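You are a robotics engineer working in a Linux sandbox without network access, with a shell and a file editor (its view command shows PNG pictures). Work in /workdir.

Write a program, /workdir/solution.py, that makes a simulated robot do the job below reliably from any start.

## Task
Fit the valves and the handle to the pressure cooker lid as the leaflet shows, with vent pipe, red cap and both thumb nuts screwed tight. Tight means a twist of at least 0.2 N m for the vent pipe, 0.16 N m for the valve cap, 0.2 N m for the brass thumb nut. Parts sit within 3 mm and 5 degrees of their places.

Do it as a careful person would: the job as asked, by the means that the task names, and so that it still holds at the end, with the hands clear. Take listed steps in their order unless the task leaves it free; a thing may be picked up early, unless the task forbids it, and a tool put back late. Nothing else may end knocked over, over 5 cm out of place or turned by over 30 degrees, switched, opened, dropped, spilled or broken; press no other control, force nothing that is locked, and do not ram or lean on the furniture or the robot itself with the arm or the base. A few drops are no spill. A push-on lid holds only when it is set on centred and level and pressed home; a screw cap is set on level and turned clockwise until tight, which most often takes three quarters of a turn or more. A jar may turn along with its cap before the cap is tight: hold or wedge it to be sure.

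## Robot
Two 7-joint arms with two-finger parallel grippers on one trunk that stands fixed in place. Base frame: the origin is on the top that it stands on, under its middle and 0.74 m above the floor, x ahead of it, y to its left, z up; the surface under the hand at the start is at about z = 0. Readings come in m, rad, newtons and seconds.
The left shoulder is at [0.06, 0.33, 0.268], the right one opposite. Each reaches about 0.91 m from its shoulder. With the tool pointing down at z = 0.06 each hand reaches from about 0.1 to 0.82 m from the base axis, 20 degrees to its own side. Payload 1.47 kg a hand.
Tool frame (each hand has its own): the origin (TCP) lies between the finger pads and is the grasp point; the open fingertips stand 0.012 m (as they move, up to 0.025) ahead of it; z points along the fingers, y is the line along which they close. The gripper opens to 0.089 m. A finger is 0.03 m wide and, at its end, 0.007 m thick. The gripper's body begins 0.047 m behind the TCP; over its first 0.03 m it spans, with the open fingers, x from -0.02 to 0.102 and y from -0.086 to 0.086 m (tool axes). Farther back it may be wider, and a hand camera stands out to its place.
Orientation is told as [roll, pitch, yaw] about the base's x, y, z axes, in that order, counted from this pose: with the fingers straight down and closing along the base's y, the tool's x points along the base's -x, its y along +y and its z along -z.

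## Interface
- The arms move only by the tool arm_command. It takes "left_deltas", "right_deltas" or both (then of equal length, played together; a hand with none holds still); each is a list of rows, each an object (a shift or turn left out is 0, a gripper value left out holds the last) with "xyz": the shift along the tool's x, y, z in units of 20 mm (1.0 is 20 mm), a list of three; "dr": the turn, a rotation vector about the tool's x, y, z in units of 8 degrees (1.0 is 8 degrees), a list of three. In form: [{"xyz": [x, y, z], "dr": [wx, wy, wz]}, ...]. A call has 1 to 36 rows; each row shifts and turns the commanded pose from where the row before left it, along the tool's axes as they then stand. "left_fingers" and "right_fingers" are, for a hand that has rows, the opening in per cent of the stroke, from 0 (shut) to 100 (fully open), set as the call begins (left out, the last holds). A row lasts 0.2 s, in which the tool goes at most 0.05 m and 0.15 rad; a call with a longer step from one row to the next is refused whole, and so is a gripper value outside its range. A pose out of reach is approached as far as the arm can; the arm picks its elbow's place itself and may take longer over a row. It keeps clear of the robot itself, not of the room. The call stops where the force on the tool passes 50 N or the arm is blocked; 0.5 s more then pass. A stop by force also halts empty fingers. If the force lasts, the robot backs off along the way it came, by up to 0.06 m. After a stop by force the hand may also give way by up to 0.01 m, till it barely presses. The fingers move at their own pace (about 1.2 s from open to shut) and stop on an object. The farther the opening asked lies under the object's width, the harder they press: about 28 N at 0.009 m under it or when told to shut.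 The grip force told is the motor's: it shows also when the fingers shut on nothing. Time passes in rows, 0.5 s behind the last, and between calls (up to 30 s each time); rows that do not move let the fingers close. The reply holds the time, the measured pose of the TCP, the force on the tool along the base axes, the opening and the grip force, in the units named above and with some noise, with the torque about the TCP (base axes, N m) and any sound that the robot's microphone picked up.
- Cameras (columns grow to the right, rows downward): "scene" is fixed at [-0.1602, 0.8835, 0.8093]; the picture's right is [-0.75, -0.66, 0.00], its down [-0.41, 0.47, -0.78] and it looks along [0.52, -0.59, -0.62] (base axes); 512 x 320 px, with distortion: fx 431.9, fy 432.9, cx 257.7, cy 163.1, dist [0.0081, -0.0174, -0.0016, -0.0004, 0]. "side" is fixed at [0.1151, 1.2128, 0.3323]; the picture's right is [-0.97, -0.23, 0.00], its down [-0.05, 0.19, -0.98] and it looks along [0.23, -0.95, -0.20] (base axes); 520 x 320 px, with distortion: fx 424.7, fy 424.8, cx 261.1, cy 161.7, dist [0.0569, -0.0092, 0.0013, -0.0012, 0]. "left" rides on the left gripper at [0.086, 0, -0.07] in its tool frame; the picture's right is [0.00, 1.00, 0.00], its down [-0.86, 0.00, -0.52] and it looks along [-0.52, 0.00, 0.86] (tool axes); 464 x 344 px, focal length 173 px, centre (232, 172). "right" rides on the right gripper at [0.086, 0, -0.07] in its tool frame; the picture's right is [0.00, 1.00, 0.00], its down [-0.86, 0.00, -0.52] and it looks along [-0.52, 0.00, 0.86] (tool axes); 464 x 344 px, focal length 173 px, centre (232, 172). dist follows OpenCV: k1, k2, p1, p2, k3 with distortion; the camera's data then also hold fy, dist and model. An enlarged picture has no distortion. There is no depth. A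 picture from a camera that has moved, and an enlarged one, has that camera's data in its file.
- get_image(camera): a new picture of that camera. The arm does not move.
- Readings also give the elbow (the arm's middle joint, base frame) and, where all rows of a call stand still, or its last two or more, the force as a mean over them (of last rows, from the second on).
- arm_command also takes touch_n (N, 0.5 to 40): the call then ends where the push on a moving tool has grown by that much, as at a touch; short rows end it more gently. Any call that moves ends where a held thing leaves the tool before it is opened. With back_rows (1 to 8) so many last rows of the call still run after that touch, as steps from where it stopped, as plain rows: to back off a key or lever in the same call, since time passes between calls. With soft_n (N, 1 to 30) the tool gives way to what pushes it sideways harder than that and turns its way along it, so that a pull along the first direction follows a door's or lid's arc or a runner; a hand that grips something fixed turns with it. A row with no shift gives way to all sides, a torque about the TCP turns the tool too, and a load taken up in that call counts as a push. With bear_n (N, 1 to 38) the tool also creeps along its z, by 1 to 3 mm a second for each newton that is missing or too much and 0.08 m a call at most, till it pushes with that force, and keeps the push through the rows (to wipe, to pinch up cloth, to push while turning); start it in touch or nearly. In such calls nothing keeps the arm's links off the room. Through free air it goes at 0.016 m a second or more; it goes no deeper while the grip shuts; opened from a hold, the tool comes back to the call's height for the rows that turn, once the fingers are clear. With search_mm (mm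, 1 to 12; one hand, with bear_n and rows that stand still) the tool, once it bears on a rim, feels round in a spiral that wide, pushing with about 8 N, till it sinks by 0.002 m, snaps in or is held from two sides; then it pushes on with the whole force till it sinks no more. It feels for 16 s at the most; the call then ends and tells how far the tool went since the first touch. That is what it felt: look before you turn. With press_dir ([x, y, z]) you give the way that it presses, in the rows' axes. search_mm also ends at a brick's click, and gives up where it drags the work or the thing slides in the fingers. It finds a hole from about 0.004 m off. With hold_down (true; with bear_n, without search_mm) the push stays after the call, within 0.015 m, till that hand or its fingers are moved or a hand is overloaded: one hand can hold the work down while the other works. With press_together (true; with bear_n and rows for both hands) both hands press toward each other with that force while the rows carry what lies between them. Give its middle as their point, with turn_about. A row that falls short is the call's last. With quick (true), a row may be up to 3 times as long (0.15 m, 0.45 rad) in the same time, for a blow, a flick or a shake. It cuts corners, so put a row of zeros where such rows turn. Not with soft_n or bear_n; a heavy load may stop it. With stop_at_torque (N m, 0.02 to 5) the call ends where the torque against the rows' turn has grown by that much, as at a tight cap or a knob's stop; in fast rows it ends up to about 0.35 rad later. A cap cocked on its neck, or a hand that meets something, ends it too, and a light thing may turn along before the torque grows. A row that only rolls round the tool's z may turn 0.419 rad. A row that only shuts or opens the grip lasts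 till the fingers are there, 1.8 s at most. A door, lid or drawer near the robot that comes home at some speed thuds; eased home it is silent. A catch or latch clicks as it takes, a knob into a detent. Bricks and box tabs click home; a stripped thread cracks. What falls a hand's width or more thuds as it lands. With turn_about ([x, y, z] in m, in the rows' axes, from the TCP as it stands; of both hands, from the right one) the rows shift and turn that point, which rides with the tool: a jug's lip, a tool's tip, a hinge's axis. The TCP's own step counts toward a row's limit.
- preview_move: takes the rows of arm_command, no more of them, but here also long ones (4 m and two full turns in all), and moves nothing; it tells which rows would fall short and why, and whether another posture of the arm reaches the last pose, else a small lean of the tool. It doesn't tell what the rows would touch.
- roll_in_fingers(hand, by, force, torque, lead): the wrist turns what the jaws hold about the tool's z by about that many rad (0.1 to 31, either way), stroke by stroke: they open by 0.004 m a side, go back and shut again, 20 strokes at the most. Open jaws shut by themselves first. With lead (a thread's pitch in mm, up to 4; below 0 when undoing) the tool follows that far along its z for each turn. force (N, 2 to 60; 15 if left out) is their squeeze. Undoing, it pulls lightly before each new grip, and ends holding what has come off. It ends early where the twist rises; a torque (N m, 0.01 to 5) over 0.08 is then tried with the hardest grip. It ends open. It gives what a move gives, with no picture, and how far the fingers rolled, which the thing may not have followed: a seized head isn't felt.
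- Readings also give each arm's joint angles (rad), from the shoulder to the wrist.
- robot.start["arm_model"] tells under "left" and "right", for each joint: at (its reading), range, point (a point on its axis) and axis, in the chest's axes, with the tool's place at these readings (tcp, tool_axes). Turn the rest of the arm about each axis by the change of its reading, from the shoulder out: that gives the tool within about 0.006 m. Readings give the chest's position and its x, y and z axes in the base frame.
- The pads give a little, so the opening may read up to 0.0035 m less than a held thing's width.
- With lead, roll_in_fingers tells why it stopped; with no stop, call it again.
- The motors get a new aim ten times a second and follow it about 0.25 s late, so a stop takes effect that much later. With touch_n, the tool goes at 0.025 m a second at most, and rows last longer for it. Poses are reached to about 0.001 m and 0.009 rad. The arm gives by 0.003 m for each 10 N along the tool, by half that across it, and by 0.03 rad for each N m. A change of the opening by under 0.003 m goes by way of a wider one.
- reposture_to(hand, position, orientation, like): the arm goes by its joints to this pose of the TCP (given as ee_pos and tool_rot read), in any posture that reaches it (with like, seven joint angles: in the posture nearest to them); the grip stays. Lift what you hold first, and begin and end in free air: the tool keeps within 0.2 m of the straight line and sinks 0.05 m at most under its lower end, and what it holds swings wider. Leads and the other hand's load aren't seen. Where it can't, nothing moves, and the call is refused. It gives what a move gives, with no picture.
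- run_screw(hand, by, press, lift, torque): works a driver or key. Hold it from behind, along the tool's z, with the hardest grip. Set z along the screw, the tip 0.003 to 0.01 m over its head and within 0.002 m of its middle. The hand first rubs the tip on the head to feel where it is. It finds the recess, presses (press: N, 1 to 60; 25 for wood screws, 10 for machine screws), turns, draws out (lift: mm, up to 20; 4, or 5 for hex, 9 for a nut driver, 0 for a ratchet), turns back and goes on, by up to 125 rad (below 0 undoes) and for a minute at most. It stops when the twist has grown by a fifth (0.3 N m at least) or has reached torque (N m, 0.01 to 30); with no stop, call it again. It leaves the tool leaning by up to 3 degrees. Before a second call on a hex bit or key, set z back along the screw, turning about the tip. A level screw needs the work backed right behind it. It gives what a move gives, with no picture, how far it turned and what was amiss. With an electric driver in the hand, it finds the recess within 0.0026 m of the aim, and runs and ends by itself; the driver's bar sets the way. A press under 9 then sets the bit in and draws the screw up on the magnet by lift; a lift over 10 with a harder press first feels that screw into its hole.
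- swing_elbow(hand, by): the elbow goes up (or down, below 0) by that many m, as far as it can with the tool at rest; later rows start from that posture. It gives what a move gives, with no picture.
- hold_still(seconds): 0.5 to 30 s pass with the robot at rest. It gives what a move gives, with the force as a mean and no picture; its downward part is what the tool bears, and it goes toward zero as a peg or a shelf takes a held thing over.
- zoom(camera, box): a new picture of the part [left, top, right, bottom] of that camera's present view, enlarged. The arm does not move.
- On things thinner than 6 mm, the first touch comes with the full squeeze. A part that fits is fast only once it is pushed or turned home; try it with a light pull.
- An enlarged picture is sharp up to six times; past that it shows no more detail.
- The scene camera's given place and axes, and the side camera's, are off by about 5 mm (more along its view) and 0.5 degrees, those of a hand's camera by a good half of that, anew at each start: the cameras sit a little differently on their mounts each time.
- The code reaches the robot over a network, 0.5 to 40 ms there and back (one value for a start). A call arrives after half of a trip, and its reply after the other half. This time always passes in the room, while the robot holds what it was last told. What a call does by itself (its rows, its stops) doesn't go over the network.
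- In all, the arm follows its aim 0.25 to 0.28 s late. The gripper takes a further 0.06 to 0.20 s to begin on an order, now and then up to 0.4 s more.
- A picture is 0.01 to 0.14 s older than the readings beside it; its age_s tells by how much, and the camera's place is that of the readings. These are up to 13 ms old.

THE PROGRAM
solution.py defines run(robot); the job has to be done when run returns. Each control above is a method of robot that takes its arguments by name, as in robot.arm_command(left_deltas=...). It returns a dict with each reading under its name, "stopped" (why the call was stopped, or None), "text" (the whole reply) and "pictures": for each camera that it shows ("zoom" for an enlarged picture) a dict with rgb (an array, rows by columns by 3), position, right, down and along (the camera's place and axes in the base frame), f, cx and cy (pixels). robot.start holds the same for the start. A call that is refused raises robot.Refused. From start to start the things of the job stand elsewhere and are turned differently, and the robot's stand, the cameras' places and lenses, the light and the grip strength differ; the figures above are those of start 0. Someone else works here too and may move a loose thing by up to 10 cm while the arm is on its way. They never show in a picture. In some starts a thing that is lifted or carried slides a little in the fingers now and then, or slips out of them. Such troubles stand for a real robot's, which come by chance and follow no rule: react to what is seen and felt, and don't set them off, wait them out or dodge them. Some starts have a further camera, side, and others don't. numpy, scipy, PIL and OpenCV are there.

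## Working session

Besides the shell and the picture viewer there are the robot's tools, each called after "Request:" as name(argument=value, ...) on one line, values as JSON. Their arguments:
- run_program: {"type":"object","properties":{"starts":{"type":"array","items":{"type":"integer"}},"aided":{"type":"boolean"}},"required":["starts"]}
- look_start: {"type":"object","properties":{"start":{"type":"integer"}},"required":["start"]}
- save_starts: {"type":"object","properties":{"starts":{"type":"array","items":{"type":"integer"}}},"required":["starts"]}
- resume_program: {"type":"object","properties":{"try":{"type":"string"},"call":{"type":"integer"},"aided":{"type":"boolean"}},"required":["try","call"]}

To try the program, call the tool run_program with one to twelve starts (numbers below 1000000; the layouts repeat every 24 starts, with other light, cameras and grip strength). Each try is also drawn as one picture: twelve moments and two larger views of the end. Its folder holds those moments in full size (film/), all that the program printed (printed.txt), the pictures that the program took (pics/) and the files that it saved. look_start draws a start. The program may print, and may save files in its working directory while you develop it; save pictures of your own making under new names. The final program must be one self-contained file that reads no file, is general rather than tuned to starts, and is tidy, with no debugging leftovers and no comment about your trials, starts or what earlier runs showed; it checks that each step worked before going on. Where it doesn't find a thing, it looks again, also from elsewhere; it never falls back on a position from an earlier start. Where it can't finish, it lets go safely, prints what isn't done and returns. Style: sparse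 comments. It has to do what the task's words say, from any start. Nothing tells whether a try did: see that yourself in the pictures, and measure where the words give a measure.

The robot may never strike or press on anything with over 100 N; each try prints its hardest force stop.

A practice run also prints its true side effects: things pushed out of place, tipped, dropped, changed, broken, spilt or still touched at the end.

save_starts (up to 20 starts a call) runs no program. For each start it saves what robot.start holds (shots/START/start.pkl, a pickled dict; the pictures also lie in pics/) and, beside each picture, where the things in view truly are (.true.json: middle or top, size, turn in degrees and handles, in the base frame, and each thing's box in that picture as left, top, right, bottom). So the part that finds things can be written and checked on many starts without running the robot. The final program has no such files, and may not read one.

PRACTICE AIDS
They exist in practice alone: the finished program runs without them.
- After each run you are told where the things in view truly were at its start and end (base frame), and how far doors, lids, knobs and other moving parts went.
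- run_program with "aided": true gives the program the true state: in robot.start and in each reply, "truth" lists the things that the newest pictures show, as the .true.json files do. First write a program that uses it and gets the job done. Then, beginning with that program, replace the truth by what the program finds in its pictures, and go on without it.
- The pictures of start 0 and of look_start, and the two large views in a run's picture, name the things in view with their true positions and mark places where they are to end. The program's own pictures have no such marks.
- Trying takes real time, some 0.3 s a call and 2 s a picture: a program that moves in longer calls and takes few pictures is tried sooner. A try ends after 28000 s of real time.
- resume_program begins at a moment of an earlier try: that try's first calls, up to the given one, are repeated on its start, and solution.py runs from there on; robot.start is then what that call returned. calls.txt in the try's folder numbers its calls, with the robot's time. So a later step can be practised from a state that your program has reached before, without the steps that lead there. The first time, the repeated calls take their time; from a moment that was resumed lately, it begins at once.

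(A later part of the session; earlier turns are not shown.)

```bash
cd /workdir; cat src/h_grasp.py src/i_sight.py src/k_job.py hooks.py x1.py dev.py fits.py
```

```text
# ---------------------------------------------------------------- ways to hold and to put down

Grip = namedtuple("Grip", "radius foot top tips")  # the band that the pads hold; heights for the fingertips
GRIPS = {kind: Grip(r * MM, foot * MM, top * MM, np.array(tips) * MM) for kind, (r, foot, top, tips) in {
    "washer": (12.9, 0, 4, [-1.5, 0.8]),
    "vent pipe": (13.3, 0, 14, [2.5, 7]),
    "plunger": (6.4, 11.5, 21, [13]),
    "cap": (13.8, 0, 26, [8, 14]),
    "handle": (11.2, 39, 49, [32]),
    "nut": (12.7, 0, 15, [4, 8]),
    "weight": (16, 0, 19, [5, 11])}.items()}
HOVER = 0.07
YAWS = np.radians(np.arange(0, 360, 15))


def opening(kind, spare=0.016):
    return 2 * GRIPS[kind].radius + spare


def lying(kind):
    """A round part on its side, its top toward +x."""
    R = about_y(np.pi / 2)
    return Pose(-UP * SHAPES[kind].lowest(R), R)


def rest_after(kind, slant):
    """How a part comes to rest when it is put down from a hold at that angle to its axis."""
    if abs(slant) < np.radians(60):
        return Pose()
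    return lying(kind)


def slanted_hold(thing, R, slant, level):
    """The TCP, in the part's frame, that gives the pads most to hold while their corners clear the table."""
    grip, tip = GRIPS[thing.kind], fingertip(opening(thing.kind, 0))
    across, height = (a.ravel() for a in np.meshgrid(np.arange(-12, 13) * MM,
                                                     np.arange(grip.foot - 0.02, grip.top + 0.02, 0.5 * MM)))
    edge = height[:, None] * UP - across[:, None] * R[:, 0]
    corners = edge[:, None] + np.outer([-0.015, 0.015], R[:, 0])
    down = -UP if abs(slant) < np.radians(60) else unit(R[:, 2] * [1, 1, 0])
    depth = 0 if abs(slant) < np.radians(60) else thing.shape.radius
    clear = np.minimum(thing.pose(corners)[..., 2] - level, depth - corners @ down).min(1) > 0.9 * MM
    x, _, z = np.moveaxis((np.linspace(grip.foot, grip.top, 40)[:, None] * UP - edge[:, None]) @ R, -1, 0)
    held = ((np.abs(x) < 0.0145) & (z < -0.5 * MM) & (z > -0.03)).mean(1) * (grip.top - grip.foot) * clear
    best = np.argmax(held - 0.02 * np.abs(across))
    return edge[best] - tip * R[:, 2] if held[best] > min(3.5 * MM, 0.6 * (grip.top - grip.foot)) else None


def holds(thing, level, slants):
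    """Options of (cost, [pose above, pose round the part]) for taking hold of it."""
    grip, tip = GRIPS[thing.kind], fingertip(opening(thing.kind, 0))
    frame = thing.pose
    if thing.kind != "handle" and abs(frame.axis[2]) < 0.999:
        y = unit(np.cross(UP, frame.axis))
        frame = Pose(frame.p, np.c_[np.cross(y, frame.axis), y, frame.axis])
    thing = Thing(thing.kind, frame)
    for spin in (0, np.pi) if thing.kind == "handle" else YAWS:
        for slant in np.radians(slants):
            R = about_z(spin) @ about_y(slant) @ TOOL_DOWN
            _, sideways, forward = (frame.R @ R)[2]
            if forward > -np.cos(np.radians(52)) or abs(sideways) > (0.05 if slant else 0.4):
                continue
            points = [UP * (h + tip) for h in grip.tips] if slant == 0 else [slanted_hold(thing, R, slant, level)]
            for rank, point in enumerate(points):
                if point is not None:
                    pose = frame @ Pose(point, R)
                    yield 0.6 * rank + abs(slant) + 2 * abs(sideways), [pose.shifted(UP * HOVER), pose]


def placings(load, rest, yaws=YAWS, above=HOVER):
    """Options for bringing what is held to the pose rest, turned about the upright by any of yaws."""
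    for yaw in yaws:
        pose = Pose(rest.p, about_z(yaw) @ rest.R) @ load.pose.inverse()
        yield 0, [pose.shifted(UP * above), pose]


# ---------------------------------------------------------------- measuring with a hand's camera

def viewpoints(point, spot, yaws=YAWS):
    """Options that put a point at a given spot of the tool's frame."""
    return [(0, [Pose(point - R @ spot, R)]) for R in (tool_pose(point, yaw).R for yaw in yaws)]


def calibration_courses(arm, shape, pose):
    top = pose(UP * shape.height)
    outward = heading(top - arm.chain.shoulder) + np.pi
    courses = []
    for side, spots in [(-1, [(0, 0.08, 0.08), (0, 0, 0.16)]), (0, [(0.08, 0, 0.1), (0, 0, 0.06)]),
                        (1, [(0, 0, 0.06), (0, -0.08, 0.08)])]:
        for spot in spots:
            options = [(abs(d) + 5 * more, viewpoints(top, np.array(spot) + UP * more, [outward + 2 * side + d])[0][1])
                       for d in (0, -0.3, 0.3, -0.6, 0.6) for more in (0, 0.04, 0.08)]
            course = arm.best([(cost, [poses[0].shifted(-0.025 * UP), poses[0]]) for cost, poses in options])
            if course:
                courses.append(Course(course.cost, arm, course.poses[1:], course.postures[1:]))
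    yaws = np.array([heading(course.poses[0].R[:, 0]) for course in courses])
    return courses if len(courses) >= 5 and abs(np.exp(1j * yaws).mean()) < 0.6 else None


def calibrate(arm, courses, shape, pose, height):
    """Finds how the camera sits on the hand from views of one upright thing; returns that thing's pose."""
    shots = []

    def solution(x):
        return Pose(x[:3], turn(x[3:6])), pose.shifted([*x[6:], 0])

    def errors(x):
        mount, mark = solution(x)
        seen = np.array([(told @ mount).inverse()(mark(UP * height)) for told, _ in shots])
        misses = seen[:, :2] / seen[:, 2:] - [ray for _, ray in shots]
        return np.r_[misses.ravel() / 0.0006, x[:3] / (6 * MM), x[3:6] / 0.012]

    for course in courses:
        arm.travel(course)
        view = arm.look(pose(shape.middle), 0.02 + shape.reach)
        seen, support = locate(view, shape, pose, 0.018)
        seen = refine([view], shape, seen, RESTING + [0, 0, 3 * MM, 0, 0, 0], reaches=(3, 2, 2))
        trace("cal", view, (shape, seen), support=support, d=(seen.p - pose.p) * 1000)
        if support > 0.45:
            ray = view.pose.inverse()(seen(UP * height))
            shots.append((view.told, ray[:2] / ray[2]))
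    if len(shots) < 5:
        raise Failed("the mark for the camera is not where it was")
    fit = least_squares(errors, np.zeros(8), x_scale=0.001)
    trace("calibrated", x=fit.x * 1000, miss=fit.fun[:-6])
    if np.abs(fit.fun[:-6]).max() > 4:
        raise Failed("the views of the mark for the camera disagree")
    arm.mount, mark = solution(fit.x)
    arm.calibrated = True
    return mark


def in_hand(arm, view, fresh=False):
    """Measures how the load sits in the fingers; tells how well the picture bears that out."""
    load, tool = arm.load, view.tool
    view.blind[:] = 0
    believed = tool @ load.pose
    seen = refine([view], load.shape, believed, np.array([2 * MM, 2 * MM, 0, 0, 0, 0.01]), tool.R)
    support = view.support(load.shape, seen)
    slack = np.array([3 * MM, 0.5 * MM, 3 * MM, 0.005, 0.1, 0.005])
    free = tool.inverse() @ refine([view], load.shape, seen, slack, tool.R)
    moved = tool.inverse() @ seen
    trace("in hand", view, (load.shape, seen), support=support, p=moved.p * 1000, d=(moved.p - load.pose.p) * 1000, free=(free.p - moved.p) * 1000, tilt=np.degrees(turn_of(free.R @ load.pose.R.T)))
    load.pose = moved
    return support


# ---------------------------------------------------------------- the job

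# marks: what is looked at to aim; meets: the part's height where it first meets its place; rise: its height at the end
Step = namedtuple("Step", "name kind marks spot meets rise pitch")
STEPS = [Step(name, kind, marks, np.array([x, y]) * MM, meets * MM, rise * MM, pitch)
         for name, kind, marks, (x, y), meets, rise, pitch in [
    ("washer", "washer", ["stub"], (-50, 55), 10.9, 0, 0),
    ("vent pipe", "vent pipe", ["washer"], (-50, 55), 10.9, 4, 1.5),
    ("plunger", "plunger", ["seat"], (50, 55), 13.1, 1.6, 0),
    ("cap", "cap", ["seat"], (50, 55), 24.5, 0, 1.5),
    ("handle", "handle", ["vent pipe", "cap"], (0, -35), 23.5, 0, 0),
    ("first thumb nut", "nut", ["stud 1"], (-85.5, -35), 23.5, 6, 1.0),
    ("second thumb nut", "nut", ["stud 2"], (85.5, -35), 23.5, 6, 1.0),
    ("weight", "weight", ["vent pipe"], (-50, 55), 43.3, 25, 0)]]


class Job:
    def __init__(self, robot):
        self.room, self.readings = Room(), dict(robot.start)
        self.arms = [Arm(robot, side, self.room, self.readings) for side in ("left", "right")]
        self.arms[0].other, self.arms[1].other = self.arms[::-1]

    def cheapest(self, options, **conditions):
        courses = [arm.best(options, **conditions) for arm in self.arms]
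        return min((c for c in courses if c), key=lambda c: c.cost, default=None)

    def site(self, step, rise=None):
        return self.room.lid @ Pose([*step.spot, LID.height + (step.rise if rise is None else rise)])

    def mark(self, name):
        """One thing on the lid, in its own frame, with the others as cover; and its pose."""
        shape, pose = self.room.on_lid[name]
        members = [(s, pose.inverse() @ p) for s, p in self.room.on_lid.values()]
        return Assembly(members, [(shape, Pose())]), self.room.lid @ pose

    def find_lid(self):
        room = self.room
        course = self.cheapest(viewpoints(room.lid(UP * LID.height), np.array([-0.03, 0, 0.22])))
        course.arm.travel(course)
        view = course.arm.look(room.lid(UP * LID.height), 0.19)
        lid, support = locate(view, LID, room.lid, 0.12)
        fittings = Assembly(list(room.on_lid.values()))
        guesses = slide(view, fittings, [Pose(lid.p, about_z(a)) for a in np.radians(np.arange(0, 360, 3))], 0.007)
        fits = [refine([view], fittings, guess, RESTING, reaches=(3, 2, 2)) for guess in guesses]
        room.lid = max(fits, key=lambda pose: view.support(fittings, pose))
        trace("lid", view, (LID, lid), (fittings, room.lid), rim=support, fit=[view.support(fittings, f) for f in fits], p=room.lid.p * 1000, yaw=np.degrees(heading(room.lid.R[:, 0])))

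    def align_lid(self, sightings):
        """Sets the lid's pose from where named things on it were seen."""
        lid = self.room.lid
        believed = np.array([lid(self.room.on_lid[name][1].p) for name in sightings])
        seen = np.array([pose.p for pose in sightings.values()])
        R = about_z(heading(seen[-1] - seen[0]) - heading(believed[-1] - believed[0]))
        self.room.lid = Pose(R @ (lid.p - believed.mean(0)) + seen.mean(0), R @ lid.R)
        trace("align", d=(self.room.lid.p - lid.p) * 1000, turn=np.degrees(turn_of(R)[2]), p=self.room.lid.p * 1000, yaw=np.degrees(heading(self.room.lid.R[:, 0])))

    def sight(self, arm, name, view=None):
        shape, pose = self.mark(name)
        view = view or arm.look(pose(shape.middle), 0.035)
        seen, support = locate(view, shape, pose, 0.012)
        trace("mark " + name, view, (shape, seen), support=support, d=(seen.p - pose.p) * 1000)
        if support < 0.4:
            raise Failed(f"the {name} is not where it was")
        return seen

    def prepare_camera(self, arm):
        if arm.calibrated:
            return
        for name in "seat", "stub":
            shape, pose = self.room.on_lid[name][0], self.mark(name)[1]
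            courses = calibration_courses(arm, shape, pose)
            if courses:
                seen = calibrate(arm, courses, shape, pose, shape.height)
                self.align_lid({name: seen})
                other = "stub" if name == "seat" else "seat"
                course = arm.best(viewpoints(self.mark(other)[1].p, np.array([0.02, 0, 0.1])))
                if course:
                    arm.travel(course)
                    self.align_lid({name: seen, other: self.sight(arm, other)})
                return
        raise Failed("no calibration")

    def site_course(self, arm, step, load):
        yaws = (0, np.pi) if step.kind == "handle" else YAWS
        options = list(placings(load, self.site(step, step.rise + 0.003), yaws, step.meets - step.rise + 0.027))
        return arm.best(options, opening(step.kind, 0.008), step.marks)

    def take(self, course, thing):
        arm, width = course.arm, opening(thing.kind)
        if arm.width > width + 0.003:
            arm.fingers(width)
        arm.travel(course)
        if abs(arm.width - width) > 0.003:
            arm.fingers(width)
        view = arm.look(thing.middle, thing.shape.reach + 0.012)
        seen, support = locate(view, thing.shape, thing.pose, 0.012)
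        trace("take " + thing.kind, view, (thing.shape, seen), support=support, d=(seen.p - thing.pose.p) * 1000, p=seen(thing.shape.middle) * 1000)
        if support < 0.45:
            raise Failed(f"the {thing.kind} is not where it was")
        goal = seen @ thing.pose.inverse() @ course.poses[1]
        thing.pose = seen
        tips = goal([0, 0, fingertip(width)])
        above = goal.shifted(UP * max(0.004, seen(thing.shape.corners)[:, 2].max() + 0.004 - tips[2]))
        arm.move(above)
        arm.settle(above, within=0.8 * MM)
        if arm.move(goal, touch_n=4):
            arm.move(course.poses[0])
            raise Failed(f"the fingers met something beside the {thing.kind}")
        arm.settle(goal, within=0.6 * MM)
        arm.fingers(0)
        pose = arm.pose.inverse() @ seen
        pose.p[1] = 0
        arm.load = Thing(thing.kind, pose)
        self.room.loose.remove(thing)
        in_hand(arm, arm.look(arm.pose(arm.load.middle), min(0.1, arm.load.shape.reach + 0.008)))
        arm.move(arm.pose.shifted(UP * HOVER))

    def set_on(self, arm, step):
        load = arm.load
        course = self.site_course(arm, step, load)
        arm.travel(course)
        if len(step.marks) > 1:
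            self.align_lid({name: self.sight(arm, name) for name in step.marks})
            view = arm.look(arm.pose(load.middle), 0.1)
        else:
            view = arm.look((arm.pose(load.middle) + self.site(step, step.meets).p) / 2, 0.038)
            self.align_lid({step.marks[0]: self.sight(arm, step.marks[0], view)})
        in_hand(arm, view)
        site, now = self.site(step), arm.pose @ load.pose
        R = aligning(now.axis, UP) @ now.R
        if step.kind == "handle":
            R = site.R @ about_z(np.pi * (site.R[:, 0] @ now.R[:, 0] < 0))
        goal = Pose(site.p, R) @ load.pose.inverse()
        above = goal.shifted(UP * (step.meets - step.rise + 0.002))
        points = load.pose([[-0.085, 0, 0], [0.085, 0, 0]] if step.kind == "handle" else [0, 0, 0])
        arm.move(above)
        arm.settle(above, points, 0.5 * MM, 5)
        self.report(arm, step, "above")
        arm.move(goal.shifted(-0.003 * UP), step=0.002, touch_n=3)
        self.report(arm, step, "down")
        arm.command([{}, {}], bear_n=10, search_mm=4)
        self.report(arm, step, "searched")
        return goal

    def report(self, arm, step, tag):
        trace(tag, part=(self.site(step, 0).inverse() @ arm.pose @ arm.load.pose).p * 1000, tcp=self.site(step, 0).inverse()(arm.pose.p) * 1000)

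    def inspect(self, arm, step):
        shape = SHAPES[step.kind]
        view = arm.look(self.site(step)(shape.middle), shape.reach + 0.012)
        guesses = [self.site(step, step.rise + dz * MM) for dz in range(-6, 22, 2)]
        fits = [refine([view], shape, g, np.array([0.3 * MM, 0.3 * MM, 5 * MM, 0.02, 0.02, 0.02])) for g in guesses]
        seen = max(fits, key=lambda pose: view.support(shape, pose))
        trace("inspect", view, (shape, seen), support=view.support(shape, seen), p=self.site(step, 0).inverse()(seen.p) * 1000, tilt=np.degrees(angle_between(seen.axis, UP)))
        return seen


# ---- dev hooks
import pickle, time, traceback
DEV = {"n": 0, "shots": 0, "t0": time.time(), "verbose": True}
np.set_printoptions(suppress=True, precision=2, linewidth=170)


def note(arm, control, arguments, reply):
    DEV["n"] += 1
    r, s = arm.readings, arm.side
    if control in ("zoom", "get_image"):
        return
    extra = {k: v for k, v in arguments.items() if not k.endswith("deltas") and k not in ("hand", "position", "orientation", "like", "seconds")}
    if DEV["verbose"] and (control not in ("reposture_to", "hold_still") or reply["stopped"]):
        rest = [l for l in reply["text"].split("\n") if not l.startswith(("left_", "right_", "t:", "chest", "right joints", "left joints"))]
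        print(f"   [{DEV['n']}] t={r['t']:.0f} {s[0]} {control} {extra} p={arm.pose.p*1000} w={arm.width*1000:.1f} F={r[s+'_contact_force']} M={r[s+'_moment']}", *rest)


def trace(tag, view=None, *items, **values):
    text = " ".join(f"{k}={np.round(v, 2) if not isinstance(v, str) else v}" for k, v in values.items())
    print(f" [{DEV['n']}] {tag} {text}")
    if view is not None:
        im = view.rgb.copy()
        im[view.blind > 0] //= 2
        for shape, pose in items:
            for u in view.outline(shape, pose)[1]:
                if np.abs(u).max() < 3000:
                    cv2.circle(im, tuple((u * 16).round().astype(int)), 10, (0, 255, 255), -1, cv2.LINE_AA, 4)
        cv2.putText(im, f"{DEV['n']} {tag}", (4, 16), 0, 0.55, (255, 255, 0), 1)
        cv2.imwrite(f"fit_{DEV['n']:04d}_{DEV['shots']:03d}.jpg", im[..., ::-1])
        DEV["shots"] += 1


KINDS={'fibre washer':'washer','pressure weight':'weight','valve plunger':'plunger','lid handle':'handle','vent pipe':'vent pipe','valve cap':'cap','brass thumb nut':'nut','valve parts board':'board'}
def run(robot):
    job=Job(robot); room=job.room
    for cam in ('scene','left','right'): room.map.add(View(robot.start['pictures'][cam]))
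    room.read_map()
    for t in robot.start['truth']:
        if t['name'] in KINDS:
            room.loose.append(Thing(KINDS[t['name']],Pose([*t['centre'][:2],t['foot_top_z'][0]],about_z(np.radians(t['yaw'])))))
    try:
        job.find_lid()
        for arm in job.arms: job.prepare_camera(arm)
        for step in STEPS:
            print('=====',step.name, time.time()-DEV['t0'])
            thing=[t for t in room.loose if t.kind==step.kind][0]
            cs=[]
            for arm in job.arms:
                c=arm.best(holds(thing,0,[0]),opening(thing.kind),[thing],opening(thing.kind,0))
                if c:
                    d=job.site_course(arm,step,Thing(thing.kind,c.poses[1].inverse()@thing.pose))
                    if d: cs.append((c.cost+d.cost,c))
            c=min(cs,key=lambda x:x[0])[1]; arm=c.arm
            job.take(c,thing)
            goal=job.set_on(arm,step)
            if step.pitch:
                for k in range(5):
                    r=arm.call('roll_in_fingers',hand=arm.side,by=31,force=15,torque=0.3,lead=step.pitch)
                    job.report(arm,step,'rolled')
                    if r['stopped'] or 'twist' in r['text']: break
            arm.fingers(opening(step.kind,0.012))
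            arm.load=None
            arm.move(arm.pose.shifted(UP*0.07))
            seen=job.inspect(arm,step)
            room.on_lid[step.name]=(SHAPES[step.kind],Pose([*step.spot,LID.height+step.rise]))
    except Exception:
        traceback.print_exc(file=__import__('sys').stdout)
import glob,pickle,json,time,sys,os
for f in sorted(glob.glob('/workdir/src/*.py')): exec(compile(open(f).read(),f,'exec'))
def note(*a,**k): pass
def trace(*a,**k): pass
np.set_printoptions(suppress=True, precision=3, linewidth=170)
def truth(s): return json.load(open(f'/workdir/shots/{s}/pics/000_scene.true.json'))['things']
def start(s): return pickle.load(open(f'/workdir/shots/{s}/start.pkl','rb'))
def dots(im,uv,c=(0,255,255),k=1,r=12):
    for u in uv:
        if np.abs(u).max()<3000: cv2.circle(im,tuple((((u+0.5)*k-0.5)*16).round().astype(int)),r,c,-1,cv2.LINE_AA,4)
def sheet(tiles,cols,name='m.png',scale=1):
    h=max(t.shape[0] for t in tiles); w=max(t.shape[1] for t in tiles); M=np.zeros((h*((len(tiles)+cols-1)//cols),w*cols,3),np.uint8)
    for k,t in enumerate(tiles):
        if t.ndim==2: t=np.dstack([t]*3)
        M[k//cols*h:k//cols*h+t.shape[0],k%cols*w:k%cols*w+t.shape[1]]=t
    if scale!=1: M=cv2.resize(M,None,fx=scale,fy=scale,interpolation=cv2.INTER_AREA)
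    cv2.imwrite('/workdir/'+name,M[...,::-1])
KINDS={'fibre washer':'washer','pressure weight':'weight','valve plunger':'plunger','lid handle':'handle','vent pipe':'vent pipe','valve cap':'cap','brass thumb nut':'nut','valve parts board':'board'}
def true_things(tr):
    out=[]
    for t in tr:
        if t['name'] in KINDS:
            k=KINDS[t['name']]; R=about_z(np.radians(t['yaw']))@about_y(np.radians(t['tilt']))
            th=Thing(k,Pose([0,0,0],R)); th.pose=Pose(np.array(t['centre'])-R@th.shape.middle,R)
            th.pose.p[2]=t['foot_top_z'][0]-th.shape.lowest(R)
            out.append(th)
    return out
def setup(s):
    st=start(s); room=Room(); rd=dict(st)
    arms=[Arm(None,h,room,rd) for h in ('left','right')]; arms[0].other,arms[1].other=arms[1],arms[0]
    for cam in ('scene','left','right'): room.map.add(View(st['pictures'][cam]))
    room.read_map()
    T={t['name']:t for t in truth(s)}
    room.lid=Pose([*T['cooker lid']['centre'][:2],0],about_z(np.radians(T['cooker lid']['yaw'])))
    room.loose=true_things(truth(s))
    return room,arms
def pic(run,n):
    d=glob.glob(f'/workdir/runs/{run:03d}_*')[0]; calls=[int(l.split()[0]) for l in open(d+'/calls.txt') if l.split()[-1] in('zoom','get_image')]
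    f=sorted([x for x in glob.glob(f'{d}/pics/*.png') if '/000_' not in x],key=lambda x:int(os.path.basename(x).split('_')[0]))[calls.index(n)]
    p=json.load(open(f[:-4]+'.json')); p={k:(np.array(v) if isinstance(v,list) else v) for k,v in p.items()}
    p['rgb']=cv2.imread(f)[...,::-1].copy(); return p
import sys,glob,cv2,numpy as np,re
d=glob.glob(f'/workdir/runs/{int(sys.argv[1]):03d}_*')[0]
lo=int(sys.argv[2]) if len(sys.argv)>2 else 0; hi=int(sys.argv[3]) if len(sys.argv)>3 else 99999
fs=[f for f in sorted(glob.glob(d+'/fit_*.jpg')) if lo<=int(f.split('fit_')[1][:4])<=hi]
ims=[cv2.imread(f) for f in fs]; n=len(ims); cols=min(n,4 if n<=16 else 5 if n<=25 else 6)
h=max(i.shape[0] for i in ims); w=max(i.shape[1] for i in ims)
M=np.zeros((h*((n+cols-1)//cols),w*cols,3),np.uint8)
for k,i in enumerate(ims): M[k//cols*h:k//cols*h+i.shape[0],k%cols*w:k%cols*w+i.shape[1]]=i
s=min(1,1860/M.shape[1])
cv2.imwrite('/workdir/m.png',cv2.resize(M,None,fx=s,fy=s,interpolation=cv2.INTER_AREA)); print(n)
```

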